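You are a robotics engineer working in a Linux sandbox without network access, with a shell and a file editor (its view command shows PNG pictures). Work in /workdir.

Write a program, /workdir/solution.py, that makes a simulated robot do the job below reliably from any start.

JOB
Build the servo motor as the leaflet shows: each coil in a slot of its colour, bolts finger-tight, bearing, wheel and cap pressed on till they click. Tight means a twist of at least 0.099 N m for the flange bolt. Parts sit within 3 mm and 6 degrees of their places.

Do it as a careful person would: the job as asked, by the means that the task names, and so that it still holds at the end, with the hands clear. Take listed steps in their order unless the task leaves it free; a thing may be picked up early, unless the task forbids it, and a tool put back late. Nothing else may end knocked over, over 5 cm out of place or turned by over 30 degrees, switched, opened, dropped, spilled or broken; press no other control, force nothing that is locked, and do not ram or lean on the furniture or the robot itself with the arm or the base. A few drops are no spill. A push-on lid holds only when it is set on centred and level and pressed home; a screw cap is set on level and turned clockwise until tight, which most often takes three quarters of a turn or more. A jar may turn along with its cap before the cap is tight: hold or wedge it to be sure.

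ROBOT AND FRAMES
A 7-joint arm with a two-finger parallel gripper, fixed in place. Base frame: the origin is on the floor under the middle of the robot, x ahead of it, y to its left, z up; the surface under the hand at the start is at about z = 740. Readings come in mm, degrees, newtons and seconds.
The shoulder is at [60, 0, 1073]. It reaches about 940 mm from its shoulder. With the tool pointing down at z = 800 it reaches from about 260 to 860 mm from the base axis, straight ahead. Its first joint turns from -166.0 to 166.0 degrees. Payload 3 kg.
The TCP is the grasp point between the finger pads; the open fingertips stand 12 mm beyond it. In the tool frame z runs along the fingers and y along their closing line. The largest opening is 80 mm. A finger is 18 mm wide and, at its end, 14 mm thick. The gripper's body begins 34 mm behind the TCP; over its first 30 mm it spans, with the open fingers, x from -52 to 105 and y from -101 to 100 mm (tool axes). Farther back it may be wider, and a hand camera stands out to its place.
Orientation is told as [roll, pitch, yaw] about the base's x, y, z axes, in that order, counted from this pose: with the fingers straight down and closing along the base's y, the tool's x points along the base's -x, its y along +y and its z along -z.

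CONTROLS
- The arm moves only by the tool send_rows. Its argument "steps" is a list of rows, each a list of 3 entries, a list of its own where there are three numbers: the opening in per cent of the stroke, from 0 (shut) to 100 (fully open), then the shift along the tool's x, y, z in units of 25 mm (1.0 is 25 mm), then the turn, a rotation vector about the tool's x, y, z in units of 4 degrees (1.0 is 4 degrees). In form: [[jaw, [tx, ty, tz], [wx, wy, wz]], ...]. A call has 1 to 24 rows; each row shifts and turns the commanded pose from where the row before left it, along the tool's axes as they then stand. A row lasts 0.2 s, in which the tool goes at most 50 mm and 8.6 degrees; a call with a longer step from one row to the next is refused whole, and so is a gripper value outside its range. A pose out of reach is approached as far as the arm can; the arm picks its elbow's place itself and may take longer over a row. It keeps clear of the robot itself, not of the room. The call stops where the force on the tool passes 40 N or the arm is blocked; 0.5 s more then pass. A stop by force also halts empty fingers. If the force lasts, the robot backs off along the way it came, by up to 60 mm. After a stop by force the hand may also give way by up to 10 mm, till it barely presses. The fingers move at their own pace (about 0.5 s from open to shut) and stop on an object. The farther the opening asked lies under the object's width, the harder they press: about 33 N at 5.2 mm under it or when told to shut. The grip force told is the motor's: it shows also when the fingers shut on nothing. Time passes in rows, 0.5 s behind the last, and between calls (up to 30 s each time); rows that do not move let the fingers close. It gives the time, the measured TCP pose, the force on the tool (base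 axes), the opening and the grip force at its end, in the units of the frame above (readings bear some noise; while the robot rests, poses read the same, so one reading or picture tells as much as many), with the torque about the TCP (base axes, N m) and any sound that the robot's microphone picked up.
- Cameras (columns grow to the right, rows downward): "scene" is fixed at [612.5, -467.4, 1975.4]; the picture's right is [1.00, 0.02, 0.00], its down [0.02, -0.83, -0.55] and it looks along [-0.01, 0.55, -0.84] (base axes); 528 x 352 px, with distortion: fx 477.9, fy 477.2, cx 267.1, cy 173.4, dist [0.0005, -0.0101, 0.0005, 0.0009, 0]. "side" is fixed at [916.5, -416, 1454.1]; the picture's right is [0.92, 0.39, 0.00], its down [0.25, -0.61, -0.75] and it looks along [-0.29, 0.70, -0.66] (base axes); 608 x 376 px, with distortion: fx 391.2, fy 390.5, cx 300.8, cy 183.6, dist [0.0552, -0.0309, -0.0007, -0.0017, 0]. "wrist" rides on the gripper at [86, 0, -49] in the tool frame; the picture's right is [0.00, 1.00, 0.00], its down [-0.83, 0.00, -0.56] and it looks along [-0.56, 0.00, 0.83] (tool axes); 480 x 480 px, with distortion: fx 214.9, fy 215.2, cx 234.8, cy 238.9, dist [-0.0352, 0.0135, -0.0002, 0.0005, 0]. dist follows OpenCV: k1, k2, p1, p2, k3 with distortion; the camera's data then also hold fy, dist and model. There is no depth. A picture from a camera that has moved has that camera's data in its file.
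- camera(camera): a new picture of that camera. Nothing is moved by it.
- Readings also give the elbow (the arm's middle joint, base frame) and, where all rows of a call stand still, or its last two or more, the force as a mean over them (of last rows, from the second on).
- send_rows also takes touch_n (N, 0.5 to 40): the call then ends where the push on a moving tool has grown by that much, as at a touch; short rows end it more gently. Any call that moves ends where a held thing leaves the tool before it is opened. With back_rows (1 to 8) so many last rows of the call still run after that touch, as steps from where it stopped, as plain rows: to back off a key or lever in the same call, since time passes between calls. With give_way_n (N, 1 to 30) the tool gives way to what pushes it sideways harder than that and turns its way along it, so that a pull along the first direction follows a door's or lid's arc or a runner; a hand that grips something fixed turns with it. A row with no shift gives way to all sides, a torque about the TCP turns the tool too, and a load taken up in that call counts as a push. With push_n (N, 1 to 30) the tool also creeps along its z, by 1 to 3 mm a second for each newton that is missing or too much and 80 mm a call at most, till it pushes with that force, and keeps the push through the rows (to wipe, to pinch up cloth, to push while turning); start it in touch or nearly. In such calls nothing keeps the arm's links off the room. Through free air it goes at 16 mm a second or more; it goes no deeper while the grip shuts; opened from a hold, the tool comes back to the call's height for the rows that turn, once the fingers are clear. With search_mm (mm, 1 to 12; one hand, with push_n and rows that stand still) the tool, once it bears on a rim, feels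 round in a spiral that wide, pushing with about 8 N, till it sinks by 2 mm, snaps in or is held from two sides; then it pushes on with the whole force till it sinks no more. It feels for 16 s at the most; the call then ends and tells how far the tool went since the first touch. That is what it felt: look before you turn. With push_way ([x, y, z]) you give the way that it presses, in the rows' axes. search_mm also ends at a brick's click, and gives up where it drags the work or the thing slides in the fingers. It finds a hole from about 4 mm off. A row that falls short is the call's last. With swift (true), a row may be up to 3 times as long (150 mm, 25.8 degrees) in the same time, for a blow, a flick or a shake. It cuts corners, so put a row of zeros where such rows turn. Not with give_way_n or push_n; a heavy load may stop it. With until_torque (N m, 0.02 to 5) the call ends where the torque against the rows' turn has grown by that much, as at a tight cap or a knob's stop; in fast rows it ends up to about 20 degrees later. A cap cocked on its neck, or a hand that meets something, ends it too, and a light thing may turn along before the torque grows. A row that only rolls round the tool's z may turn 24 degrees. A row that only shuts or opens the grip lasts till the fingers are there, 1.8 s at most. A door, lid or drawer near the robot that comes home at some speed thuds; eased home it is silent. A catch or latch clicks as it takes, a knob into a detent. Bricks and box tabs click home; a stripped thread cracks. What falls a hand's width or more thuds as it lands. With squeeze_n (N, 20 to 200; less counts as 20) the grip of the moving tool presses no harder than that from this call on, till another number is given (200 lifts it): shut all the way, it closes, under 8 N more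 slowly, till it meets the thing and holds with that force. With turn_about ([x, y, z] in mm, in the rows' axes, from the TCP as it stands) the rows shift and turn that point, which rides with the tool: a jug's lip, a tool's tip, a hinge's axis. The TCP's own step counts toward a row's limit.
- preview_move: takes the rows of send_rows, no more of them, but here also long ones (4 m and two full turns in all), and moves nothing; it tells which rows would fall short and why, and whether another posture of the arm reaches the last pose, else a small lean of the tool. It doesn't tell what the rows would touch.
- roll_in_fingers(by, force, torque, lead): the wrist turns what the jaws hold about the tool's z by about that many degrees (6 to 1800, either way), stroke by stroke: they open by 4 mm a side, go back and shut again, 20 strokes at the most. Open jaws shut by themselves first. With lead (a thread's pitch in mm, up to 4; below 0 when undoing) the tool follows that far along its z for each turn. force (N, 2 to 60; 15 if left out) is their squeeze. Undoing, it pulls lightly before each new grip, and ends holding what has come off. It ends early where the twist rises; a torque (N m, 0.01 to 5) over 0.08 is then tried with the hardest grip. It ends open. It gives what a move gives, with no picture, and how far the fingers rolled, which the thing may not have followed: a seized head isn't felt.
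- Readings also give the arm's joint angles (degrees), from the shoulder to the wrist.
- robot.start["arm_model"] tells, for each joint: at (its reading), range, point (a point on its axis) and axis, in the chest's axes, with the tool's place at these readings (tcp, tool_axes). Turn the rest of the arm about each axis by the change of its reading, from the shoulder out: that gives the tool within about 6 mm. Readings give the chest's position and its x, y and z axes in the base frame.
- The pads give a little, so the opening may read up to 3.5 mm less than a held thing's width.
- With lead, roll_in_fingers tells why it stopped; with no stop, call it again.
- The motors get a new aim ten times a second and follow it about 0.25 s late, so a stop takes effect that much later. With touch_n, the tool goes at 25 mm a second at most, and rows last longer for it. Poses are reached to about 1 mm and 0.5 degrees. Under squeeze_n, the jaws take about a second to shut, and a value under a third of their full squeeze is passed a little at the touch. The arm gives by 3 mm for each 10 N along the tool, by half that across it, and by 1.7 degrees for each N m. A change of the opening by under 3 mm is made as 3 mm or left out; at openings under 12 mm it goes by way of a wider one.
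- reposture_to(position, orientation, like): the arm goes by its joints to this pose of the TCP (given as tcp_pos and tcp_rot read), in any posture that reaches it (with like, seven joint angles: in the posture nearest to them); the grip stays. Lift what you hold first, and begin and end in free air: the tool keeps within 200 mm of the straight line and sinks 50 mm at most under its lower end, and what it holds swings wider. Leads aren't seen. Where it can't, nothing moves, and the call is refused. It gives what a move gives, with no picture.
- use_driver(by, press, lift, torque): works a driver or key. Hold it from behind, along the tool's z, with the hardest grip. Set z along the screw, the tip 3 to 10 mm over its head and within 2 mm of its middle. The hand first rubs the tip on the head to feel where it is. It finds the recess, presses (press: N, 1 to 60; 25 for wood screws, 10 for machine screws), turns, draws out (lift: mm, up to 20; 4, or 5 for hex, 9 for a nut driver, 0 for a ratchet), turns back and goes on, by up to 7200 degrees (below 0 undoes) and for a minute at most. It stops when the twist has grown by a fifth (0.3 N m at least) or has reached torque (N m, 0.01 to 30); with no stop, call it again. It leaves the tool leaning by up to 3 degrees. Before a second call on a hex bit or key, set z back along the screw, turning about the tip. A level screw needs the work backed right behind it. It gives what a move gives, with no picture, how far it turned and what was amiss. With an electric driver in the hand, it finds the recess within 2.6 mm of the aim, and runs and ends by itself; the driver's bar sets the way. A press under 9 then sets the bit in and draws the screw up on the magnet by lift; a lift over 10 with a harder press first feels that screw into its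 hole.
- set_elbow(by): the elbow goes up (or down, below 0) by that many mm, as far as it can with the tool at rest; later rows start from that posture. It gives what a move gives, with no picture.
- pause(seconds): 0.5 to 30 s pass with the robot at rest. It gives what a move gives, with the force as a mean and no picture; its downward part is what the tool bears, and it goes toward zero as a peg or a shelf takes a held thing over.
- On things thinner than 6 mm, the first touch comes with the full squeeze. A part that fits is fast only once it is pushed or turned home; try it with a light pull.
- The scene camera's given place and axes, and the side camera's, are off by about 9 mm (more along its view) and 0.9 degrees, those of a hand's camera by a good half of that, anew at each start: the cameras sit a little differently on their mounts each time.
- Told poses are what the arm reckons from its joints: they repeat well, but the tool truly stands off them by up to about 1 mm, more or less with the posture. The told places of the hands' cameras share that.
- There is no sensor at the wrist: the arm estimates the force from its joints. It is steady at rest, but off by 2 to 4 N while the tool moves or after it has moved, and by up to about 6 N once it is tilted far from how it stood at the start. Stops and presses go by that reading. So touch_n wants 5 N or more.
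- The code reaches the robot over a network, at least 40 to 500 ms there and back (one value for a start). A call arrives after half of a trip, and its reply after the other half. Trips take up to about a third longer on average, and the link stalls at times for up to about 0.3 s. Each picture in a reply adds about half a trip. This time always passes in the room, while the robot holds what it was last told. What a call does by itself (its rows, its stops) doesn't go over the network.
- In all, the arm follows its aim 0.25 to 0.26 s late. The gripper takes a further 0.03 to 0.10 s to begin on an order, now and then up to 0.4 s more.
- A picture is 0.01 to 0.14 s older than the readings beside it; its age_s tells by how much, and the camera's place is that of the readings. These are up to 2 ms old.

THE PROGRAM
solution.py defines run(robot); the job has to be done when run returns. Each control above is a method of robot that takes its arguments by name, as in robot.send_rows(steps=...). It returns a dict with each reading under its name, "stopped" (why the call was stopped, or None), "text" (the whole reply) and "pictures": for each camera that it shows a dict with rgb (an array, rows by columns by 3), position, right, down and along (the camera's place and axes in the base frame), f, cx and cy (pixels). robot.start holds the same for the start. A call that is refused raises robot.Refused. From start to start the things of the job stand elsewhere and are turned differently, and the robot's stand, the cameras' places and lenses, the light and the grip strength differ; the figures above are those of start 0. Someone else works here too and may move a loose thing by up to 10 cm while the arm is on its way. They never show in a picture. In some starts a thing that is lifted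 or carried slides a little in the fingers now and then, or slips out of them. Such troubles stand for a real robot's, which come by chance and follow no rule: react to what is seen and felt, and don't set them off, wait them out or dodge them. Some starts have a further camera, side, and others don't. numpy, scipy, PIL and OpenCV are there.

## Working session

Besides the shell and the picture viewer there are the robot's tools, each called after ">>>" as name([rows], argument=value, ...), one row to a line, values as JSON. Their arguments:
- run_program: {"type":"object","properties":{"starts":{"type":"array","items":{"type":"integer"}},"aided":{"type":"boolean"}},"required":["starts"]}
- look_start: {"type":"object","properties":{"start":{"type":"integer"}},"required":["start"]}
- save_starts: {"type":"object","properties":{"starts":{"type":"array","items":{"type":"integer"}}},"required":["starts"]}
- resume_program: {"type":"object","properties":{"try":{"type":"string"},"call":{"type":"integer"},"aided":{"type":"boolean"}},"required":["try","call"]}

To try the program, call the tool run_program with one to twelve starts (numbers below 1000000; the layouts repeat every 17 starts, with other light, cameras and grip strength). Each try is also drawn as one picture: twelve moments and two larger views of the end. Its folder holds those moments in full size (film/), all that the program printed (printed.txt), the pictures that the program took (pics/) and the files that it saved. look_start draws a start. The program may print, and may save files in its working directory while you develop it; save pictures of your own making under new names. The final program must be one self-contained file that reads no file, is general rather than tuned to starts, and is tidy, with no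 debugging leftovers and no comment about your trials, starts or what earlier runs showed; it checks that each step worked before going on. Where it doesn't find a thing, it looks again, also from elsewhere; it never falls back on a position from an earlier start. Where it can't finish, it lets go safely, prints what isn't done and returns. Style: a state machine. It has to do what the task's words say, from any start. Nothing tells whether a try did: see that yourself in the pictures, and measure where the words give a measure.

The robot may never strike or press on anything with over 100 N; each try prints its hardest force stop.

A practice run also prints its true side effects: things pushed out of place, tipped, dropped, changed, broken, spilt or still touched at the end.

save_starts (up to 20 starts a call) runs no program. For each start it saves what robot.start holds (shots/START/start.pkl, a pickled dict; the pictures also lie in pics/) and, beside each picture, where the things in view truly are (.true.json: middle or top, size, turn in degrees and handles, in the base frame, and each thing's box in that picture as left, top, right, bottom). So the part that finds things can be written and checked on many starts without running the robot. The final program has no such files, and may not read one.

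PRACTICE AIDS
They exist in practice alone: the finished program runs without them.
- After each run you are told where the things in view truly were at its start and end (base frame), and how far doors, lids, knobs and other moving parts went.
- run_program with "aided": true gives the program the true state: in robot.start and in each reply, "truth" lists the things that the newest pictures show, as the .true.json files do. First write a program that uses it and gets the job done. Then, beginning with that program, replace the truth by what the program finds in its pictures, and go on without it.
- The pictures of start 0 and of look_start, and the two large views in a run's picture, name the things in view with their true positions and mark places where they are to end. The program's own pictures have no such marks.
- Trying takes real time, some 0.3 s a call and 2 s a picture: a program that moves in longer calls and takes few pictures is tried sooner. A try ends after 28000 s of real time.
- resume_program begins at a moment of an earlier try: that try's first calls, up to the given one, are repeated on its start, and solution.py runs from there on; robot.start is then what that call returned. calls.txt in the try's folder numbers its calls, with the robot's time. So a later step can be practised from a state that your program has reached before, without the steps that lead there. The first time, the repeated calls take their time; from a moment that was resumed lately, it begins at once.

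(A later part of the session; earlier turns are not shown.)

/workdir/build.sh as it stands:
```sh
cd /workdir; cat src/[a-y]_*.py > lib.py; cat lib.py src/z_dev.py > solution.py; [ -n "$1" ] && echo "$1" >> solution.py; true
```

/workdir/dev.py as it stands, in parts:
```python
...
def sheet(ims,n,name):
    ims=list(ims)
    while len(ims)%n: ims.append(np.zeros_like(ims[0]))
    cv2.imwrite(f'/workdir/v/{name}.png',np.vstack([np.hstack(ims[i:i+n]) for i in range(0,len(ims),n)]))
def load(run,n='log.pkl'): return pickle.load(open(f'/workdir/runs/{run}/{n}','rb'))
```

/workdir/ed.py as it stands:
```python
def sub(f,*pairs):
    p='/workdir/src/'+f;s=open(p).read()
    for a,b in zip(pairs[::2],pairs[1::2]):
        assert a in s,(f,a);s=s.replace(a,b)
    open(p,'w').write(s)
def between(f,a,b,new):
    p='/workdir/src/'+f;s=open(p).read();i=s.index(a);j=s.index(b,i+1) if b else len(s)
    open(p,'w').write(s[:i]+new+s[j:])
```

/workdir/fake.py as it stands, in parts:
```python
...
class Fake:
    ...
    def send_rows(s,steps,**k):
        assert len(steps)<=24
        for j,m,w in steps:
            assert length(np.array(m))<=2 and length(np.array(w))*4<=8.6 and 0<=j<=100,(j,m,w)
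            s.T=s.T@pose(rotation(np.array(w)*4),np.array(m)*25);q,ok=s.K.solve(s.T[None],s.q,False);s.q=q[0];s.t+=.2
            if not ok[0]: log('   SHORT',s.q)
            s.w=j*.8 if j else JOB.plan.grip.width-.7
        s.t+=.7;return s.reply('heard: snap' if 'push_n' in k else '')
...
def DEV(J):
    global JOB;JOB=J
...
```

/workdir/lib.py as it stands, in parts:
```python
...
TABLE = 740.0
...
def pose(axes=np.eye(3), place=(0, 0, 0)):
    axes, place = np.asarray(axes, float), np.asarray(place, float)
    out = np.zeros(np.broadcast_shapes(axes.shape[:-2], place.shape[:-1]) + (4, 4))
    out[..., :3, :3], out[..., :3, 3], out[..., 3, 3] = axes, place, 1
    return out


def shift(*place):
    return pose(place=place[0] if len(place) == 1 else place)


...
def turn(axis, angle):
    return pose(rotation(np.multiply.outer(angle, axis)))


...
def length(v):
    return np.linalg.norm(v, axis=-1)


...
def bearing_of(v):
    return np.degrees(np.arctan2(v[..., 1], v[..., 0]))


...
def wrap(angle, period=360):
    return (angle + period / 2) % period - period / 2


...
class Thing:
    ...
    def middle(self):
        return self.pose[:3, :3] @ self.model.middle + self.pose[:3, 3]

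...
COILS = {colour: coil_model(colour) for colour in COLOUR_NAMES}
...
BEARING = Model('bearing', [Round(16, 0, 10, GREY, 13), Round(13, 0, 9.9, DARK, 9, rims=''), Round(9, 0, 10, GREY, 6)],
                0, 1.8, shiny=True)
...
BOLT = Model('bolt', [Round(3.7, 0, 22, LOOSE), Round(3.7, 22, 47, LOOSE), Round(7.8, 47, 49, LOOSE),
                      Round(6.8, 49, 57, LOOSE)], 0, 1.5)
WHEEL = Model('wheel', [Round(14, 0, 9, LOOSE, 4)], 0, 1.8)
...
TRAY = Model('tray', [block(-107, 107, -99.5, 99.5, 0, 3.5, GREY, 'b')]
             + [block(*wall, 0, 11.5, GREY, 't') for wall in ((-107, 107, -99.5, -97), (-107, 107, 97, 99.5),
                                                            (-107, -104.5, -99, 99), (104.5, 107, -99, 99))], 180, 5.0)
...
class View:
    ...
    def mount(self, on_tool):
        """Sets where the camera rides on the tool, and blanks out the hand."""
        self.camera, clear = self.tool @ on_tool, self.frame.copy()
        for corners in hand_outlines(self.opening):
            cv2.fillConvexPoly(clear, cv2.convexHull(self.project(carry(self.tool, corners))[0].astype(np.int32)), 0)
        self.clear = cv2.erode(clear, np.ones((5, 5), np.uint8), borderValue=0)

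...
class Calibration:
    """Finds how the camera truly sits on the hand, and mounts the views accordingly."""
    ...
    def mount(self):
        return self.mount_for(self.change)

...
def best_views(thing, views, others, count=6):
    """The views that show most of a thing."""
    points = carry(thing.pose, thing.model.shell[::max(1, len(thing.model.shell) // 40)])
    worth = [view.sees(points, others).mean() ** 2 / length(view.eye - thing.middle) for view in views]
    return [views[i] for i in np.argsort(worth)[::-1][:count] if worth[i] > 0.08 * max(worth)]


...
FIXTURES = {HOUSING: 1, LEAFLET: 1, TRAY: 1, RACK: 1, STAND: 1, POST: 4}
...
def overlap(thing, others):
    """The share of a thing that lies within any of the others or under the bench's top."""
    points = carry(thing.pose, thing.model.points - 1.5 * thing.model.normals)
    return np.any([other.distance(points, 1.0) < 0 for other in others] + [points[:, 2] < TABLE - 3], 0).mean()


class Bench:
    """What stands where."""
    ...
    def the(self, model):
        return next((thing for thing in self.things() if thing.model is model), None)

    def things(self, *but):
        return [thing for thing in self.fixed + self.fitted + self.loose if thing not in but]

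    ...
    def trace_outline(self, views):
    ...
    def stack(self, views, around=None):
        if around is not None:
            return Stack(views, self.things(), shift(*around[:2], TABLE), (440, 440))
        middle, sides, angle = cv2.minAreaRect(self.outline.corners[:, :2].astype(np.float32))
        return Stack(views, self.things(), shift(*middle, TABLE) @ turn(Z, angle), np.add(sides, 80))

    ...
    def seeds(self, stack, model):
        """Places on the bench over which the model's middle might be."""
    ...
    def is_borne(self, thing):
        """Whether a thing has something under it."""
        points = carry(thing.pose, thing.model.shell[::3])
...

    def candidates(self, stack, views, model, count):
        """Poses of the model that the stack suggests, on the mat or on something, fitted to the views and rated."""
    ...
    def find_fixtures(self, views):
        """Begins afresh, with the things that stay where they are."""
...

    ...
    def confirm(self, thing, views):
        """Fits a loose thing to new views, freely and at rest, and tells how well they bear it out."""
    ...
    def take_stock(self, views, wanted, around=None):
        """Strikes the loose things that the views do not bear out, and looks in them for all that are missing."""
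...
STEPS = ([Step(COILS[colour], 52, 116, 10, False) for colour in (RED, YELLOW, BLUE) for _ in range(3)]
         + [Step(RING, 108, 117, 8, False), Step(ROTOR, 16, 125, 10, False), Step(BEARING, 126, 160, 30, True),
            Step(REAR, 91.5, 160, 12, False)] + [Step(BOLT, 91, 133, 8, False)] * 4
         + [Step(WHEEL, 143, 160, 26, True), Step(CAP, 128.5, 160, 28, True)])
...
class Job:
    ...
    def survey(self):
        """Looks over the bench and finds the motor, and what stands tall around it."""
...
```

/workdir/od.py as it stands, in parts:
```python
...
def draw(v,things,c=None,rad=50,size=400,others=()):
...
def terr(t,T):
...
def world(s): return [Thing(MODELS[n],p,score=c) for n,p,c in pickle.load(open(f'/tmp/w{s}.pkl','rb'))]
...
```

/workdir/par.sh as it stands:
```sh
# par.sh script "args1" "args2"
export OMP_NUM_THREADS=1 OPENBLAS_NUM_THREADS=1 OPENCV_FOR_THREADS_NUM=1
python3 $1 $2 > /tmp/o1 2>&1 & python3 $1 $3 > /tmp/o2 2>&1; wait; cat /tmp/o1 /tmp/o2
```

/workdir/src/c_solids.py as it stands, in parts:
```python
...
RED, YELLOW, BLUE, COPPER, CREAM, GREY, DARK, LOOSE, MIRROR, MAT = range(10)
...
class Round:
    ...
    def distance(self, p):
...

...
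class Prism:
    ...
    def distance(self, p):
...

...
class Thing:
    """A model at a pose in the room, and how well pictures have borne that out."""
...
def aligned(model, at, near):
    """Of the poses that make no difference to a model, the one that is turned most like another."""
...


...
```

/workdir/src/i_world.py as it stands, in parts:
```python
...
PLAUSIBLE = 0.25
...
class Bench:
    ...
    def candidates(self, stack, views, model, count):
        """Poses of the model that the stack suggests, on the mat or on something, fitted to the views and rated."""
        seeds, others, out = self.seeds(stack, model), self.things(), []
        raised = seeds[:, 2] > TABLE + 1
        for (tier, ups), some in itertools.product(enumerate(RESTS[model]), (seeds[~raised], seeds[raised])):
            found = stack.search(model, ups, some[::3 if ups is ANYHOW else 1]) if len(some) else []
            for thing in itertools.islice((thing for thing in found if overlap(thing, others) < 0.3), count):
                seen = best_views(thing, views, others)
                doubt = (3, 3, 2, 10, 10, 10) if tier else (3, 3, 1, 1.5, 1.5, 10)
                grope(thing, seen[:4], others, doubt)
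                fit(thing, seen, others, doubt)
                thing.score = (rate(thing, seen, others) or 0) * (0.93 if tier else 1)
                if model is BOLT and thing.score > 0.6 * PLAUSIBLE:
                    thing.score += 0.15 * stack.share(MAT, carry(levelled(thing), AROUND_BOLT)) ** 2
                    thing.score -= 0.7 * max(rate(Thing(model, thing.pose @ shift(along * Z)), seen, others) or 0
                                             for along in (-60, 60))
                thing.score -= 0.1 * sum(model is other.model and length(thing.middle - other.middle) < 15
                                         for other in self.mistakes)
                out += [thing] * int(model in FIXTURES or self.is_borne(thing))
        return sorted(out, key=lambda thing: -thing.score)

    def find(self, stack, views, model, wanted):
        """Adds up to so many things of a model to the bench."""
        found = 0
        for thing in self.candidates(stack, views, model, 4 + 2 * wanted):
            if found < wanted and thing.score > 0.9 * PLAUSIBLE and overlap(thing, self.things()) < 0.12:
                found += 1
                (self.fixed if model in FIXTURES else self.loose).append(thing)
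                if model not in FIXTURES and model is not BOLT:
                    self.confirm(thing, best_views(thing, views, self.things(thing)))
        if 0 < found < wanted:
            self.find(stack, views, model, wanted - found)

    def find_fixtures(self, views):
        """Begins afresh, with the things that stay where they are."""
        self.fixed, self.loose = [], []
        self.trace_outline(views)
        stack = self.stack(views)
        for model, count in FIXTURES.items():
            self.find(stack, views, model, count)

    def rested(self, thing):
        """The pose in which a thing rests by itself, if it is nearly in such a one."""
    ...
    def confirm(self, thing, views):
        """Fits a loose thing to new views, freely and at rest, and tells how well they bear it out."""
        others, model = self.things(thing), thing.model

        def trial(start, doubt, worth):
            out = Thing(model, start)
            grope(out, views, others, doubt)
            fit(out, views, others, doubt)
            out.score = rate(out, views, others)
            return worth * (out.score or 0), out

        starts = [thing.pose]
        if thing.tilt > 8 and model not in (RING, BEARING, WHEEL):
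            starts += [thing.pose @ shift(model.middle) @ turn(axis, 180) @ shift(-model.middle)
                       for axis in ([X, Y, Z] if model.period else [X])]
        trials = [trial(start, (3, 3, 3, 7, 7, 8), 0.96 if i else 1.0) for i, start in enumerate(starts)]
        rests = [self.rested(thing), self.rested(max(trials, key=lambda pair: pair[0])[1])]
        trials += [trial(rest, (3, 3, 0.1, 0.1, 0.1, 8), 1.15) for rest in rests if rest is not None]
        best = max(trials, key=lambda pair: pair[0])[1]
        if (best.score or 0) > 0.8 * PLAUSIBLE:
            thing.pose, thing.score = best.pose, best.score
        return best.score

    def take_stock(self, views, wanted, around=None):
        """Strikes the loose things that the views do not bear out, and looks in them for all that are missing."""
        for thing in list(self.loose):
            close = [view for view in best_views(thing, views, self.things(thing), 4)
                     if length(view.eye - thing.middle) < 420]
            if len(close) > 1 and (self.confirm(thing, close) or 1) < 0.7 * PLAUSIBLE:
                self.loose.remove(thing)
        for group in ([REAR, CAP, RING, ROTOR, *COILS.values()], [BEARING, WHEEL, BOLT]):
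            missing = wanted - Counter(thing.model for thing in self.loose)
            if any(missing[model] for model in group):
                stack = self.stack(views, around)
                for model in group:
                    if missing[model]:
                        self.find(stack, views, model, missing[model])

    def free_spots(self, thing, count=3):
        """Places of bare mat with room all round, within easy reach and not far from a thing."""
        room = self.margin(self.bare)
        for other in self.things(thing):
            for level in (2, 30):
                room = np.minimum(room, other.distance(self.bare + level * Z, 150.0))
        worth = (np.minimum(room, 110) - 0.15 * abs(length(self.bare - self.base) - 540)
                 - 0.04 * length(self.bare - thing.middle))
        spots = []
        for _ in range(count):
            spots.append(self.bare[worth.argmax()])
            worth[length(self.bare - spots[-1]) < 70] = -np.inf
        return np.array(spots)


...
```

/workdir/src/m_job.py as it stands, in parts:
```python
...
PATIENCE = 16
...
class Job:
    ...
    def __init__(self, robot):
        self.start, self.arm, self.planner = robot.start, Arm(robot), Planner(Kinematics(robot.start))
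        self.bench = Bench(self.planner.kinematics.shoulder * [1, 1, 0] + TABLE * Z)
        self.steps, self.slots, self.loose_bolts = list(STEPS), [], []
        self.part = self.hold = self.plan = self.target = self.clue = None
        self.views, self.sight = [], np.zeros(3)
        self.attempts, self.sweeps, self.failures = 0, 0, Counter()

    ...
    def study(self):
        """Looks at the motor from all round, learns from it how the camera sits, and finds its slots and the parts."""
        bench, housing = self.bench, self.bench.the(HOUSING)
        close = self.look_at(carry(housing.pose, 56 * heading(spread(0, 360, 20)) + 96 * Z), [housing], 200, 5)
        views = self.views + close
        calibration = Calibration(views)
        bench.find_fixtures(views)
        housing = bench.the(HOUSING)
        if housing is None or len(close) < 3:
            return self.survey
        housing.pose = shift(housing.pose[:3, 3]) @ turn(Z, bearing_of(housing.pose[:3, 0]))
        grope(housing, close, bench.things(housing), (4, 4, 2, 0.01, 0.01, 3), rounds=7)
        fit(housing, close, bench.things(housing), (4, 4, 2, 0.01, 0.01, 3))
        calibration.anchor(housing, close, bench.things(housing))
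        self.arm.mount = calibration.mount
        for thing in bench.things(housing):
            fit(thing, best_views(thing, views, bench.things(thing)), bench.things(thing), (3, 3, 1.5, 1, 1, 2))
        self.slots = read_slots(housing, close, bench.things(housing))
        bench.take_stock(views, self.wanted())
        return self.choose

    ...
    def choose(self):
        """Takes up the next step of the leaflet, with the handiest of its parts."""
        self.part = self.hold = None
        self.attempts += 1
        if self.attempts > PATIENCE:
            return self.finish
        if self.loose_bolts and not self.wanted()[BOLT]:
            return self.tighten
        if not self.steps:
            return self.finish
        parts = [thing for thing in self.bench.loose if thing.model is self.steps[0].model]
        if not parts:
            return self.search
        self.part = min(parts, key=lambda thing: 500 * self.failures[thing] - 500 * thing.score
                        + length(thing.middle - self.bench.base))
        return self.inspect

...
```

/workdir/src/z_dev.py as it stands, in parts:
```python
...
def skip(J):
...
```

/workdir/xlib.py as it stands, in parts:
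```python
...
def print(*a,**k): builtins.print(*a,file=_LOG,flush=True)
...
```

```bash
cd /workdir && cat > t.py <<'E'
from od import *
import lib,resource
for s in map(int,sys.argv[1:]):
    V,M,P,T,st=survey(s);t=time.time();B=Bench(np.array([60,0,TABLE]));M=pickle.load(open(f'/tmp/m{s}.pkl','rb'))
    for v in V: v.mount(M)
    B.find_fixtures(V)
    B.take_stock(V,Counter(x.model for x in STEPS));o='';last=None
    for c in B.loose:
        e,x=terr(c,T);m=c.model
        o+=(f'  {m.name[:4]} ' if m is not last else '|')+f'{c.score:.2f}'[1:]+(f' {c.middle.round()}' if x and length(e)>3 else '')+(f' y{wrap(bearing_of(c.pose[:3,0])-x["yaw"]):.0f} t{c.tilt:.0f}/{x["tilt"]:.0f}' if 'coil' in m.name and x and (abs(wrap(bearing_of(c.pose[:3,0])-x["yaw"]))>4 or abs(c.tilt-x['tilt'])>3) else '');last=m
    print(s,len(B.fixed),len(B.loose),f'{time.time()-t:.0f}s',o)
    pickle.dump([(t.model.name,t.pose,t.score) for t in B.things()],open(f'/tmp/w{s}.pkl','wb'))
E
sh par.sh t.py "0 1 2 3 4 5" "6 7 8 9 10 11"
```

```text
Still running in the background as job /tmp/bash_jobs.1000/f5890f9b0556 (pid 3909).
```

```bash
cd /workdir; ps aux --sort=-%cpu | head -5 | cut -c1-150; grep -c . /tmp/fk/log.txt; grep -v "^   #\|^   pic" /tmp/fk/log.txt | tail -12 | cut -c1-160; cat /tmp/o1 /tmp/o2
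```

```text
USER       PID %CPU %MEM    VSZ   RSS TTY      STAT START   TIME COMMAND
7212
   inhand [0. 0. 0.] [0. 0. 0.] s0.50 [459.7 394.6 923.5] tilt0.0
   goal [459.8 394.6 852. ] sight [0. 0. 0.]
INSERT [1138] bolt [459.7 394.6 923.5] yaw-75.0 tilt0.0 s0.50 real1172 cpu1043
RELEASE [1139] bolt [459.7 394.6 878. ] yaw-75.0 tilt0.0 s0.50 real1172 cpu1043
CHECK [1140] bolt [459.7 394.6 878. ] yaw-75.0 tilt0.0 s0.50 real1172 cpu1043
   checked None tilt0.0 yaw-75.0 s0.50
CHOOSE [1141] bolt [459.7 394.6 859.5] yaw-75.0 tilt0.0 s0.50 real1172 cpu1043
TIGHTEN [1142] real1172 cpu1043
CHOOSE [1143] real1172 cpu1043
SEARCH [1144] real1172 cpu1043
   confirm cap [0. 0. 0.] tilt0 0.5
   confirm wheel [0. 0. 0.] tilt0 0.5
```

```bash
cd /workdir; kill -- -$(cat /tmp/bash_jobs.1000/fea4b3c926b9/pid); sleep 100; cat /tmp/o1 /tmp/o2; ps aux --sort=-%cpu | head -3 | cut -c1-100
```

```text
0 9 19 129s   rear .53  cap .54  busb .70  roto .61  red  .52|.49|.47  yell .58|.58|.34 [542. 441. 767.] y0 t176/21  blue .53|.53|.47  bear .49  whee .79  bolt .49|.48|.45|.41 [321. 341. 745.]
1 9 18 123s   rear .43  cap .46  busb .60  roto .55  red  .47|.44|.43  yell .57|.52|.56  blue .48|.47  bear .66  whee .66  bolt .45|.45 [697. 451. 745.]|.45|.43
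2 9 19 139s   rear .59  cap .60  busb .77  roto .56  red  .59|.58|.51  yell .70|.60|.57  blue .56|.55|.51  bear .67  whee .73  bolt .54|.53|.51|.49 [379. 461. 745.]
3 9 18 122s   rear .50  cap .58  busb .72  roto .55  red  .53|.53|.44  yell .56|.54|.52  blue .51|.44  bear .42  whee .67  bolt .51|.49 [554. 504. 746.]|.48|.43
4 9 19 104s   rear .58  cap .58  busb .71  roto .39  red  .59|.58|.53  yell .60|.57|.56  blue .54|.54|.50  bear .59  whee .71  bolt .50|.48|.43 [ 423. -364.  745.]|.40
5 9 19 71s   rear .64  cap .63  busb .70  roto .60  red  .55|.56|.56  yell .62|.62|.57  blue .60|.55|.50  bear .60  whee .77  bolt .54|.50|.49 [ 435. -290.  745.]|.44
6 9 18 141s   rear .54  cap .58  busb .78  roto .55  red  .57|.54|.51  yell .52|.38|.52  blue .55|.48  bear .51  whee .67  bolt .48|.47|.44 [422. 570. 744.]|.43
7 9 19 110s   rear .55  cap .54  busb .66  roto .57  red  .54|.56|.53  yell .60|.57|.55  blue .50|.45|.38  bear .47  whee .75  bolt .45 [558.  98. 745.]|.43|.43|.43
8 9 19 126s   rear .48  cap .52  busb .59  roto .53  red  .50|.49|.40  yell .50|.46|.41  blue .44|.46|.42  bear .31  whee .74  bolt .44|.42|.39|.31 [675. -48. 759.]
9 9 19 118s   rear .49  cap .47  busb .68  roto .54  red  .43|.42|.39  yell .54|.50|.47  blue .43|.31|.38  bear .42  whee .71  bolt .52 [415. 574. 747.]|.45|.43|.43
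10 9 19 102s   rear .56  cap .64  busb .77  roto .54  red  .54|.48|.46  yell .66|.61|.55  blue .52|.53|.53  bear .68  whee .76  bolt .50 [584. 482. 746.]|.46|.44|.39
11 9 19 67s   rear .60  cap .54  busb .77  roto .54  red  .59|.50|.50  yell .53|.53|.45  blue .58|.56|.53  bear .51  whee .74  bolt .53|.49 [472. 142. 745.]|.46|.33
USER       PID %CPU %MEM    VSZ   RSS TTY      STAT START   TIME COMMAND
root       677  0.3  0.0      0     0 ?        I    09:42   0:45 [kdamond.0]
```

```bash
cd /workdir && cat > a.py <<'E'
from od import *
ims=[]
for s in map(int,sys.argv[1:]):
    V,M,P,T,st=survey(s);B=Bench(np.array([60,0,TABLE]));M=pickle.load(open(f'/tmp/m{s}.pkl','rb'))
    for v in V: v.mount(M)
    B.trace_outline(V)
    for t in world(s): (B.fixed if t.model in FIXTURES else B.loose).append(t)
    m=COILS[BLUE]
    for x in T:
        if x['name']=='blue coil' and min(length(t.middle-x['centre']) for t in B.loose)>5:
            t=Thing(m,shift(np.array(x['centre'])-30.5*Z)@turn(Z,x['yaw']));vs=best_views(t,V,B.things());print(s,x['centre'],B.confirm(t,vs),overlap(t,B.things()),B.is_borne(t),B.the(TRAY).distance(t.pose[None,:3,3]))
            S=B.stack(V,t.middle);sd=B.seeds(S,m);print(len(sd),length(sd-t.pose[:3,3]).min());print([(c.middle.round(),round(c.tilt),round(c.score,2)) for c in B.candidates(S,V,m,6)[:4]])
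            S=B.stack(V);sd=B.seeds(S,m);print(len(sd),length(sd-t.pose[:3,3]).min());print([(c.middle.round(),round(c.tilt),round(c.score,2)) for c in B.candidates(S,V,m,6)[:4]])
            ims+=[draw(v,[t],t.middle,60,300) for v in vs[:4]]
sheet(ims,4,'a')
E
python3 a.py 1 3 6
```

```text
1 [304.0, 450.0, 774.0] 0.5325176514083937 0.0 True [30.]
2725 4.174842072964003
[(array([304., 449., 775.]), 0, np.float64(0.53)), (array([304., 449., 775.]), 0, np.float64(0.5)), (array([304., 450., 770.]), 178, np.float64(0.38)), (array([311., 415., 752.]), 94, np.float64(0.08))]
7512 4.226375906133462
[(array([304., 450., 774.]), 0, np.float64(0.53)), (array([304., 450., 775.]), 1, np.float64(0.49)), (array([159., 679., 774.]), 12, np.float64(0.26)), (array([970., -81., 775.]), 143, np.float64(0.11))]
3 [84.0, 488.0, 771.0] 0.4854636187197386 0.0 True [30.]
3906 0.034663101543270756
[(array([ 84., 489., 770.]), 0, np.float64(0.45)), (array([ 84., 490., 771.]), 2, np.float64(0.4)), (array([ 81., 482., 768.]), 164, np.float64(0.18)), (array([ 86., 486., 771.]), 7, np.float64(0.12))]
3666 0.9994736843305745
[(array([ 84., 489., 771.]), 0, np.float64(0.45)), (array([ 85., 493., 766.]), 170, np.float64(0.19)), (array([ 79., 481., 767.]), 157, np.float64(0.13)), (array([ 87., 485., 771.]), 10, np.float64(0.11))]
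6 [113.0, 459.0, 771.0] 0.5617782023560878 0.0 True [18.35]
3915 0.08069295967044295
[(array([114., 460., 770.]), 1, np.float64(0.57)), (array([116., 460., 767.]), 177, np.float64(0.27)), (array([120., 467., 771.]), 159, np.float64(0.18)), (array([105., 456., 774.]), 30, np.float64(0.11))]
5768 0.5255825740319645
[(array([114., 460., 770.]), 1, np.float64(0.56)), (array([114., 460., 765.]), 179, np.float64(0.38)), (array([106., 457., 772.]), 27, np.float64(0.11)), (array([197., 728., 769.]), 92, np.float64(0.08))]
```

```bash
cd /workdir && cat > a.py <<'E'
from od import *
for s in map(int,sys.argv[1:]):
    V,M,P,T,st=survey(s);B=Bench(np.array([60,0,TABLE]));M=pickle.load(open(f'/tmp/m{s}.pkl','rb'))
    for v in V: v.mount(M)
    B.trace_outline(V)
    for t in world(s):
        if t.model in FIXTURES: B.fixed.append(t)
    S=B.stack(V);m=COILS[BLUE]
    for t in world(s):
        if t.model not in FIXTURES and t.model not in (m,BOLT,WHEEL,BEARING): B.loose.append(t)
    print([x['centre'] for x in T if x['name']=='blue coil'])
    for k in range(2):
        C=B.candidates(S,V,m,10);print([(c.middle.round(),round(c.tilt),round(float(c.score),2)) for c in C[:6]])
        if k==0: B.loose+=[t for t in world(s) if t.model is m]
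    print([(t.model.name,t.middle.round(),round(t.tilt),round(float(t.score),2)) for t in B.fixed])
E
sh par.sh a.py "1 3" "6"
```

```text
[[304.0, 450.0, 774.0], [151.0, 472.0, 771.0], [155.0, 681.0, 771.0]]
[(array([154., 680., 771.]), 0, 0.48), (array([154., 680., 771.]), 0, 0.48), (array([151., 471., 771.]), 0, 0.47), (array([154., 680., 771.]), 0, 0.45), (array([154., 680., 771.]), 1, 0.44), (array([152., 471., 771.]), 1, 0.44)]
[(array([304., 450., 775.]), 1, 0.49), (array([158., 679., 771.]), 8, 0.32), (array([159., 679., 766.]), 170, 0.26), (array([152., 682., 772.]), 6, 0.25), (array([158., 679., 777.]), 4, 0.19), (array([169., 676., 775.]), 34, 0.12)]
[('housing', array([530., 389., 787.]), 0, 0.68), ('leaflet', array([712., 675., 878.]), 88, 0.47), ('tray', array([787., 594., 747.]), 2, 0.59), ('rack', array([417., 276., 742.]), 2, 0.62), ('rotor stand', array([703., 323., 759.]), 0, 0.61), ('rack post', array([434., 259., 758.]), 0, 0.71), ('rack post', array([468., 225., 758.]), 0, 0.7), ('rack post', array([400., 293., 759.]), 1, 0.68), ('rack post', array([366., 326., 759.]), 0, 0.67)]
[[84.0, 488.0, 771.0], [271.0, 502.0, 771.0], [17.0, 569.0, 771.0]]
[(array([273., 502., 770.]), 1, 0.52), (array([273., 502., 770.]), 1, 0.52), (array([273., 502., 770.]), 1, 0.48), (array([ 17., 569., 770.]), 1, 0.46), (array([ 17., 569., 770.]), 1, 0.43), (array([271., 502., 770.]), 3, 0.42)]
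[(array([ 84., 489., 770.]), 2, 0.41), (array([ 18., 568., 769.]), 178, 0.29), (array([269., 501., 770.]), 7, 0.25), (array([ 87., 485., 771.]), 10, 0.11), (array([ 83., 483., 770.]), 3, 0.11), (array([ 18., 560., 771.]), 146, 0.1)]
[('housing', array([390., 459., 787.]), 0, 0.66), ('leaflet', array([534., 797., 879.]), 90, 0.69), ('tray', array([172., 613., 745.]), 0, 0.49), ('rack', array([277., 347., 742.]), 1, 0.67), ('rotor stand', array([563., 392., 760.]), 0, 0.71), ('rack post', array([328., 296., 759.]), 1, 0.83), ('rack post', array([294., 330., 759.]), 0, 0.8), ('rack post', array([260., 363., 759.]), 1, 0.79), ('rack post', array([226., 397., 758.]), 0, 0.76)]
[[113.0, 459.0, 771.0], [236.0, 757.0, 771.0], [294.0, 614.0, 771.0]]
[(array([294., 614., 770.]), 0, 0.56), (array([294., 614., 771.]), 0, 0.49), (array([237., 757., 770.]), 1, 0.45), (array([237., 757., 770.]), 0, 0.45), (array([224., 759., 769.]), 152, 0.19), (array([232., 759., 770.]), 4, 0.18)]
[(array([293., 611., 770.]), 9, 0.29), (array([236., 750., 768.]), 164, 0.23), (array([117., 466., 768.]), 163, 0.2), (array([237., 751., 768.]), 167, 0.16), (array([238., 762., 765.]), 166, 0.15), (array([221., 757., 767.]), 146, 0.12)]
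[('housing', array([318., 460., 788.]), 0, 0.63), ('leaflet', array([514., 696., 879.]), 90, 0.83), ('tray', array([ 93., 615., 745.]), 0, 0.55), ('rack', array([206., 347., 742.]), 2, 0.6), ('rotor stand', array([492., 392., 760.]), 0, 0.7), ('rack post', array([189., 364., 759.]), 1, 0.75), ('rack post', array([223., 330., 759.]), 1, 0.75), ('rack post', array([256., 296., 759.]), 0, 0.75), ('rack post', array([155., 398., 759.]), 2, 0.62)]
```

```bash
cd /workdir && cat > e.py <<'E'
from ed import *
between('i_world.py','    def find(self','    def find_fixtures','''    def find(self, stack, views, model, wanted):
        """Adds up to so many things of a model to the bench, and tells how many."""
        found = 0
        for thing in self.candidates(stack, views, model, 4 + 2 * wanted):
            if found < wanted and thing.score > 0.9 * PLAUSIBLE and overlap(thing, self.things()) < 0.12:
                found += 1
                (self.fixed if model in FIXTURES else self.loose).append(thing)
                if model not in FIXTURES and model is not BOLT:
                    self.confirm(thing, best_views(thing, views, self.things(thing)))
        return found

''')
between('i_world.py','''            missing = wanted - Counter''','    def free_spots','''            found = True
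            while found:
                missing = wanted - Counter(thing.model for thing in self.loose)
                models = [model for model in group if missing[model]]
                stack = self.stack(views, around) if models else None
                found = sum(self.find(stack, views, model, missing[model]) for model in models)

''')
sub('i_world.py','doubt = (3, 3, 2, 10, 10, 10) if tier else (3, 3, 1, 1.5, 1.5, 10)','doubt = (3, 3, 2, 10, 10, 10) if tier else (3, 3, 1, 0.01, 0.01, 10)',
'''        rests = [self.rested(thing), self.rested(max(trials, key=lambda pair: pair[0])[1])]
        trials += [trial(rest, (3, 3, 0.1, 0.1, 0.1, 8), 1.15) for rest in rests if rest is not None]
        best = max(trials, key=lambda pair: pair[0])[1]
''','''        rests = [self.rested(thing), self.rested(max(trials, key=lambda pair: pair[0])[1])]
        trials += [trial(rest, (3, 3, 0.1, 0.1, 0.1, 8), 1.15) for rest in rests if rest is not None]
        best = max(trials, key=lambda pair: pair[0])[1]
        if self.rested(best) is None or (best.score or 0) < 1.5 * PLAUSIBLE:
            trials += [trial(start @ shift(model.middle) @ turn(way, 14) @ shift(-model.middle), (4, 4, 4, 9, 9, 12), 0.95)
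                       for start in starts for way in (X, Y, -X, -Y)]
            best = max(trials, key=lambda pair: pair[0])[1]
''')
sub('m_job.py',"(3, 3, 1.5, 1, 1, 2))","(3, 3, 1.5, 0.01, 0.01, 2))",
'''        self.attempts += 1
        if self.attempts > PATIENCE:
            return self.finish
''','''        self.attempts, self.rounds = self.attempts + 1, self.rounds + 1
        if self.attempts > PATIENCE or self.rounds > 8 * PATIENCE:
            return self.finish
''','self.attempts, self.sweeps, self.failures = 0, 0, Counter()','self.attempts, self.rounds, self.sweeps, self.failures = 0, 0, 0, Counter()')
E
python3 e.py; sh build.sh; sed -i 's/JOB.plan.grip.width-.7/(JOB.plan.grip.width-.7 if JOB.part else 13)/' fake.py; timeout 550 sh par.sh t.py "0 1" "3 6"
```

```text
0 9 19 85s   rear .53  cap .53  busb .70  roto .61  red  .52|.49|.47  yell .58|.58|.42 y-2 t16/21  blue .54|.54|.46  bear .49  whee .79  bolt .49|.48|.44|.40 [321. 341. 745.]
1 9 19 85s   rear .43  cap .45  busb .60  roto .55  red  .47|.44|.43  yell .58|.52|.56  blue .49|.48|.47  bear .66  whee .66  bolt .45|.45|.45 [697. 451. 745.]|.42
3 9 19 101s   rear .50  cap .57  busb .72  roto .55  red  .53|.53|.44  yell .56|.54|.52  blue .51|.44|.48  bear .42  whee .67  bolt .51|.49 [554. 504. 746.]|.48|.39
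6 9 19 99s   rear .54  cap .58  busb .79  roto .55  red  .59|.54|.51  yell .52|.52  blue .55|.48  yell .38  blue .56  bear .51  whee .67  bolt .48|.45|.44 [422. 570. 744.]|.43
```

```bash
cd /workdir && timeout 400 python3 fake.py 7; grep -v "^   #\|^   pic" /tmp/fk/log.txt | grep "plan\|TROU\|END\|Error\|PUT_B" | cut -c1-120 | tail -12
```

```text
The motor is built.
   plan home=True w13.5 grip1.8 pick1.0/20 open30 place4.5/20 [458.7 460.2 848. ]
   plan home=True w12 grip0.0 pick0.6/0 open28 place1.5/0 [458.7 460.2 756. ]
   plan home=True w32 grip0.0 pick0.5/0 open48 place1.3/0 [458.7 460.2 866. ]
   plan home=True w44 grip0.4 pick0.9/10 open60 place1.0/10 [458.7 460.2 831.5]
   plan home=True w8 grip0.0 pick2.5/38 open24 place4.9/47 [458.8 394.5 852. ]
   plan home=True w8 grip1.8 pick2.1/22 open24 place6.3/63 [393.  460.1 852. ]
   plan home=False w57 grip9.4 pick4.2/10 open73 place0.6/10 [700.5  25.7 744. ]
   plan home=True w8 grip1.8 pick1.2/22 open24 place6.3/63 [393.  460.1 852. ]
   plan home=True w8 grip0.0 pick3.7/38 open24 place5.8/47 [458.6 525.9 855. ]
   plan home=True w28 grip0.0 pick0.6/0 open44 place3.2/0 [458.7 460.2 883. ]
   plan home=True w54 grip0.0 pick3.5/0 open70 place0.7/0 [458.7 460.2 868.5]
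END t 700.4000000000152 mem 467 cpu 51.880116799
```

```bash
cd /workdir && sh build.sh "PATIENCE=9
def DEV(J): skip(J)"
```

```text
(no output)
```

>>> run_program(starts=[12,13,14,15,16,51,53,54,57,58,59,60], aided=true)

```text
start 12: the simulator could not run this start; take another

start 13: the program ran to its end; ended at 1858 s after 590 calls; force stops 0; side effects: none; picture: runs/012_start13/film.png
truly, at the start (base frame, mm): red coil middle [370.0, 471.0, 771.0], turned 137.0 degrees; yellow coil middle [244.0, 433.0, 774.0], turned 19.0 degrees; blue coil middle [514.0, 512.0, 771.0], turned -84.0 degrees; red coil middle [147.0, 406.0, 771.0], turned -40.0 degrees; yellow coil middle [397.0, 580.0, 771.0], turned 11.0 degrees; blue coil middle [199.0, 352.0, 771.0], turned 73.0 degrees; red coil middle [261.0, 773.0, 771.0], turned 131.0 degrees; yellow coil middle [289.0, 377.0, 771.0], turned 36.0 degrees; blue coil middle [225.0, 525.0, 774.0], turned 109.0 degrees; servo rotor middle [779.0, 369.0, 810.0], turned -31.0 degrees; busbar ring middle [761.0, 254.0, 747.0], turned 38.0 degrees; rear housing middle [670.0, 121.0, 766.0], turned -91.0 degrees; sealed bearing middle [400.0, 157.0, 745.0], turned -152.0 degrees; flange bolt middle [453.0, 230.0, 746.0], turned 129.0 degrees; flange bolt middle [244.0, 302.0, 746.0], turned -149.0 degrees; flange bolt middle [551.0, 452.0, 751.0], turned 13.0 degrees
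truly, at the end (base frame, mm): red coil middle [457.0, 426.0, 823.0], turned 95.0 degrees; yellow coil middle [450.0, 353.0, 823.0], turned -105.0 degrees; blue coil middle [422.0, 393.0, 823.0], turned 175.0 degrees; red coil middle [494.0, 373.0, 823.0], turned -25.0 degrees; yellow coil middle [433.0, 416.0, 823.0], turned 135.0 degrees; blue coil middle [481.0, 420.0, 823.0], turned 55.0 degrees; red coil middle [429.0, 368.0, 823.0], turned -146.0 degrees; yellow coil middle [496.0, 399.0, 823.0], turned 16.0 degrees; blue coil middle [476.0, 355.0, 823.0], turned -65.0 degrees; servo rotor middle [460.0, 389.0, 826.0], turned -12.0 degrees; busbar ring middle [458.0, 388.0, 855.0], turned 38.0 degrees; rear housing middle [460.0, 389.0, 858.0], turned -45.0 degrees; sealed bearing middle [460.0, 389.0, 871.0], turned -105.0 degrees; flange bolt middle [460.0, 323.0, 851.0], turned -80.0 degrees; flange bolt middle [526.0, 389.0, 851.0], turned -79.0 degrees; flange bolt middle [394.0, 389.0, 851.0], turned 153.0 degrees
The motor is built.

start 14: the program ran to its end; ended at 1872 s after 511 calls; force stops 0; side effects: none; picture: runs/012_start14/film.png
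truly, at the start (base frame, mm): red coil middle [86.0, 478.0, 771.0], turned -90.0 degrees; yellow coil middle [500.0, 586.0, 771.0], turned -64.0 degrees; blue coil middle [204.0, 389.0, 771.0], turned 152.0 degrees; red coil middle [85.0, 612.0, 771.0], turned -52.0 degrees; yellow coil middle [285.0, 480.0, 774.0], turned -27.0 degrees; blue coil middle [370.0, 454.0, 771.0], turned 88.0 degrees; red coil middle [411.0, 628.0, 771.0], turned 156.0 degrees; yellow coil middle [237.0, 541.0, 774.0], turned -53.0 degrees; blue coil middle [427.0, 271.0, 771.0], turned 32.0 degrees; servo rotor middle [638.0, 409.0, 810.0], turned 89.0 degrees; busbar ring middle [483.0, 101.0, 747.0], turned 121.0 degrees; rear housing middle [795.0, 181.0, 766.0], turned -66.0 degrees; sealed bearing middle [537.0, 507.0, 745.0], turned 27.0 degrees; flange bolt middle [528.0, 231.0, 746.0], turned -44.0 degrees; flange bolt middle [151.0, 416.0, 746.0], turned -82.0 degrees; flange bolt middle [618.0, 243.0, 746.0], turned 74.0 degrees
truly, at the end (base frame, mm): red coil middle [429.0, 367.0, 823.0], turned -145.0 degrees; yellow coil middle [433.0, 415.0, 823.0], turned 134.0 degrees; blue coil middle [482.0, 420.0, 823.0], turned 55.0 degrees; red coil middle [493.0, 373.0, 823.0], turned -26.0 degrees; yellow coil middle [450.0, 352.0, 823.0], turned -105.0 degrees; blue coil middle [476.0, 355.0, 823.0], turned -65.0 degrees; red coil middle [456.0, 426.0, 823.0], turned 94.0 degrees; yellow coil middle [496.0, 399.0, 823.0], turned 16.0 degrees; blue coil middle [422.0, 393.0, 823.0], turned 175.0 degrees; servo rotor middle [459.0, 389.0, 826.0], turned 92.0 degrees; busbar ring middle [460.0, 389.0, 855.0], turned 156.0 degrees; rear housing middle [459.0, 389.0,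 858.0], turned -45.0 degrees; sealed bearing middle [459.0, 389.0, 871.0], turned 14.0 degrees; flange bolt middle [394.0, 389.0, 851.0], turned 143.0 degrees; flange bolt middle [526.0, 389.0, 851.0], turned -99.0 degrees; flange bolt middle [460.0, 455.0, 851.0], turned -14.0 degrees
The motor is built.

start 15: the program ran to its end; ended at 2166 s after 536 calls; force stops 0; side effects: none; picture: runs/012_start15/film.png
truly, at the start (base frame, mm): red coil middle [375.0, 479.0, 774.0], turned 53.0 degrees; yellow coil middle [107.0, 460.0, 771.0], turned -149.0 degrees; blue coil middle [525.0, 485.0, 771.0], turned 112.0 degrees; red coil middle [152.0, 421.0, 771.0], turned -147.0 degrees; yellow coil middle [438.0, 578.0, 771.0], turned -34.0 degrees; blue coil middle [285.0, 278.0, 771.0], turned 82.0 degrees; red coil middle [383.0, 306.0, 771.0], turned 135.0 degrees; yellow coil middle [374.0, 626.0, 771.0], turned 86.0 degrees; blue coil middle [675.0, 375.0, 771.0], turned -142.0 degrees; servo rotor middle [475.0, 202.0, 810.0], turned -40.0 degrees; busbar ring middle [569.0, 147.0, 747.0], turned -140.0 degrees; rear housing middle [857.0, 238.0, 766.0], turned -87.0 degrees; sealed bearing middle [794.0, 28.0, 745.0], turned 167.0 degrees; flange bolt middle [595.0, 464.0, 746.0], turned 129.0 degrees; flange bolt middle [633.0, 204.0, 746.0], turned -170.0 degrees; flange bolt middle [230.0, 352.0, 746.0], turned -69.0 degrees
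truly, at the end (base frame, mm): red coil middle [564.0, 302.0, 823.0], turned -24.0 degrees; yellow coil middle [504.0, 344.0, 823.0], turned 135.0 degrees; blue coil middle [546.0, 284.0, 823.0], turned -64.0 degrees; red coil middle [499.0, 297.0, 823.0], turned -145.0 degrees; yellow coil middle [567.0, 328.0, 823.0], turned 15.0 degrees; blue coil middle [552.0, 349.0, 823.0], turned 55.0 degrees; red coil middle [527.0, 356.0, 823.0], turned 95.0 degrees; yellow coil middle [521.0, 282.0, 823.0], turned -104.0 degrees; blue coil middle [493.0, 322.0, 823.0], turned 175.0 degrees; servo rotor middle [530.0, 318.0, 826.0], turned -29.0 degrees; busbar ring middle [530.0, 317.0, 855.0], turned -120.0 degrees; rear housing middle [530.0, 318.0, 858.0], turned -45.0 degrees; sealed bearing middle [530.0, 318.0, 871.0], turned -158.0 degrees; flange bolt middle [464.0, 318.0, 851.0], turned 106.0 degrees; flange bolt middle [596.0, 318.0, 851.0], turned -112.0 degrees; flange bolt middle [530.0, 252.0, 851.0], turned -69.0 degrees
The motor is built.

start 16: the program ran to its end; ended at 1419 s after 691 calls; force stops 0; side effects: none; picture: runs/012_start16/film.png
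truly, at the start (base frame, mm): red coil middle [431.0, 587.0, 771.0], turned -51.0 degrees; yellow coil middle [258.0, 503.0, 771.0], turned 99.0 degrees; blue coil middle [332.0, 558.0, 771.0], turned 141.0 degrees; red coil middle [137.0, 408.0, 771.0], turned -93.0 degrees; yellow coil middle [359.0, 662.0, 771.0], turned -92.0 degrees; blue coil middle [167.0, 804.0, 751.0], turned -173.0 degrees; red coil middle [180.0, 361.0, 751.0], turned -68.0 degrees; yellow coil middle [327.0, 347.0, 771.0], turned 19.0 degrees; blue coil middle [39.0, 715.0, 771.0], turned 0.0 degrees; servo rotor middle [599.0, 421.0, 810.0], turned -49.0 degrees; busbar ring middle [450.0, 334.0, 747.0], turned -108.0 degrees; rear housing middle [789.0, 277.0, 766.0], turned -157.0 degrees; sealed bearing middle [379.0, 236.0, 745.0], turned 14.0 degrees; flange bolt middle [302.0, 234.0, 746.0], turned -74.0 degrees; flange bolt middle [92.0, 463.0, 746.0], turned 93.0 degrees; flange bolt middle [508.0, 429.0, 746.0], turned -82.0 degrees
truly, at the end (base frame, mm): red coil middle [386.0, 497.0, 823.0], turned 95.0 degrees; yellow coil middle [363.0, 486.0, 823.0], turned 134.0 degrees; blue coil middle [352.0, 463.0, 823.0], turned 175.0 degrees; red coil middle [423.0, 444.0, 823.0], turned -24.0 degrees; yellow coil middle [379.0, 424.0, 823.0], turned -105.0 degrees; blue coil middle [-12.0, 776.0, 751.0], turned -106.0 degrees; red coil middle [358.0, 438.0, 823.0], turned -146.0 degrees; yellow coil middle [425.0, 469.0, 823.0], turned 14.0 degrees; blue coil middle [405.0, 426.0, 823.0], turned -64.0 degrees; servo rotor middle [389.0, 460.0, 826.0], turned -44.0 degrees; busbar ring middle [390.0, 460.0, 855.0], turned 73.0 degrees; rear housing middle [389.0, 460.0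, 858.0], turned -135.0 degrees; sealed bearing middle [379.0, 236.0, 745.0], turned 14.0 degrees; flange bolt middle [455.0, 460.0, 859.0], turned -15.0 degrees; flange bolt middle [323.0, 460.0, 859.0], turned 175.0 degrees; flange bolt middle [488.0, 419.0, 746.0], turned -55.0 degrees
Not done: 1 x bolt, 1 x wheel, 1 x cap, tightening 3 x bolt

start 51: the program did not end by itself; ended at 36 s after 24 calls; force stops 0; side effects: none; picture: runs/012_start51/film.png
truly, at the start (base frame, mm): red coil middle [539.0, 412.0, 771.0], turned 109.0 degrees; yellow coil middle [359.0, 252.0, 771.0], turned -91.0 degrees; blue coil middle [252.0, 391.0, 771.0], turned 40.0 degrees; red coil middle [353.0, 674.0, 771.0], turned 42.0 degrees; yellow coil middle [536.0, 447.0, 772.0], turned -45.0 degrees; blue coil middle [392.0, 505.0, 774.0], turned 51.0 degrees; red coil middle [223.0, 598.0, 771.0], turned 149.0 degrees; yellow coil middle [527.0, 227.0, 771.0], turned 136.0 degrees; blue coil middle [489.0, 594.0, 771.0], turned -49.0 degrees; servo rotor middle [873.0, 292.0, 810.0], turned -6.0 degrees; busbar ring middle [714.0, 410.0, 747.0], turned 64.0 degrees; rear housing middle [946.0, 93.0, 766.0], turned 6.0 degrees; sealed bearing middle [777.0, 123.0, 745.0], turned -57.0 degrees; flange bolt middle [177.0, 467.0, 746.0], turned -150.0 degrees; flange bolt middle [613.0, 160.0, 746.0], turned -30.0 degrees; flange bolt middle [450.0, 319.0, 746.0], turned 20.0 degrees
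truly, at the end (base frame, mm): red coil middle [539.0, 412.0, 771.0], turned 109.0 degrees; yellow coil middle [359.0, 252.0, 771.0], turned -91.0 degrees; blue coil middle [252.0, 391.0, 771.0], turned 40.0 degrees; red coil middle [353.0, 674.0, 771.0], turned 42.0 degrees; yellow coil middle [536.0, 447.0, 772.0], turned -45.0 degrees; blue coil middle [392.0, 505.0, 774.0], turned 51.0 degrees; red coil middle [223.0, 598.0, 771.0], turned 149.0 degrees; yellow coil middle [527.0, 227.0, 771.0], turned 136.0 degrees; blue coil middle [489.0, 594.0, 771.0], turned -49.0 degrees; servo rotor middle [873.0, 292.0, 810.0], turned -6.0 degrees; busbar ring middle [714.0, 410.0, 747.0], turned 64.0 degrees; rear housing middle [946.0, 93.0, 766.0], turned 6.0 degrees; sealed bearing middle [777.0, 123.0, 745.0], turned -57.0 degrees; flange bolt middle [177.0, 467.0, 746.0], turned -150.0 degrees; flange bolt middle [613.0, 160.0, 746.0], turned -30.0 degrees; flange bolt middle [450.0, 319.0, 746.0], turned 20.0 degrees

start 53: the simulator could not run this start; take another

start 54: the simulator could not run this start; take another

start 57: the simulator could not run this start; take another

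start 58: the simulator could not run this start; take another

start 59: the simulator could not run this start; take another

start 60: the simulator could not run this start; take another
```

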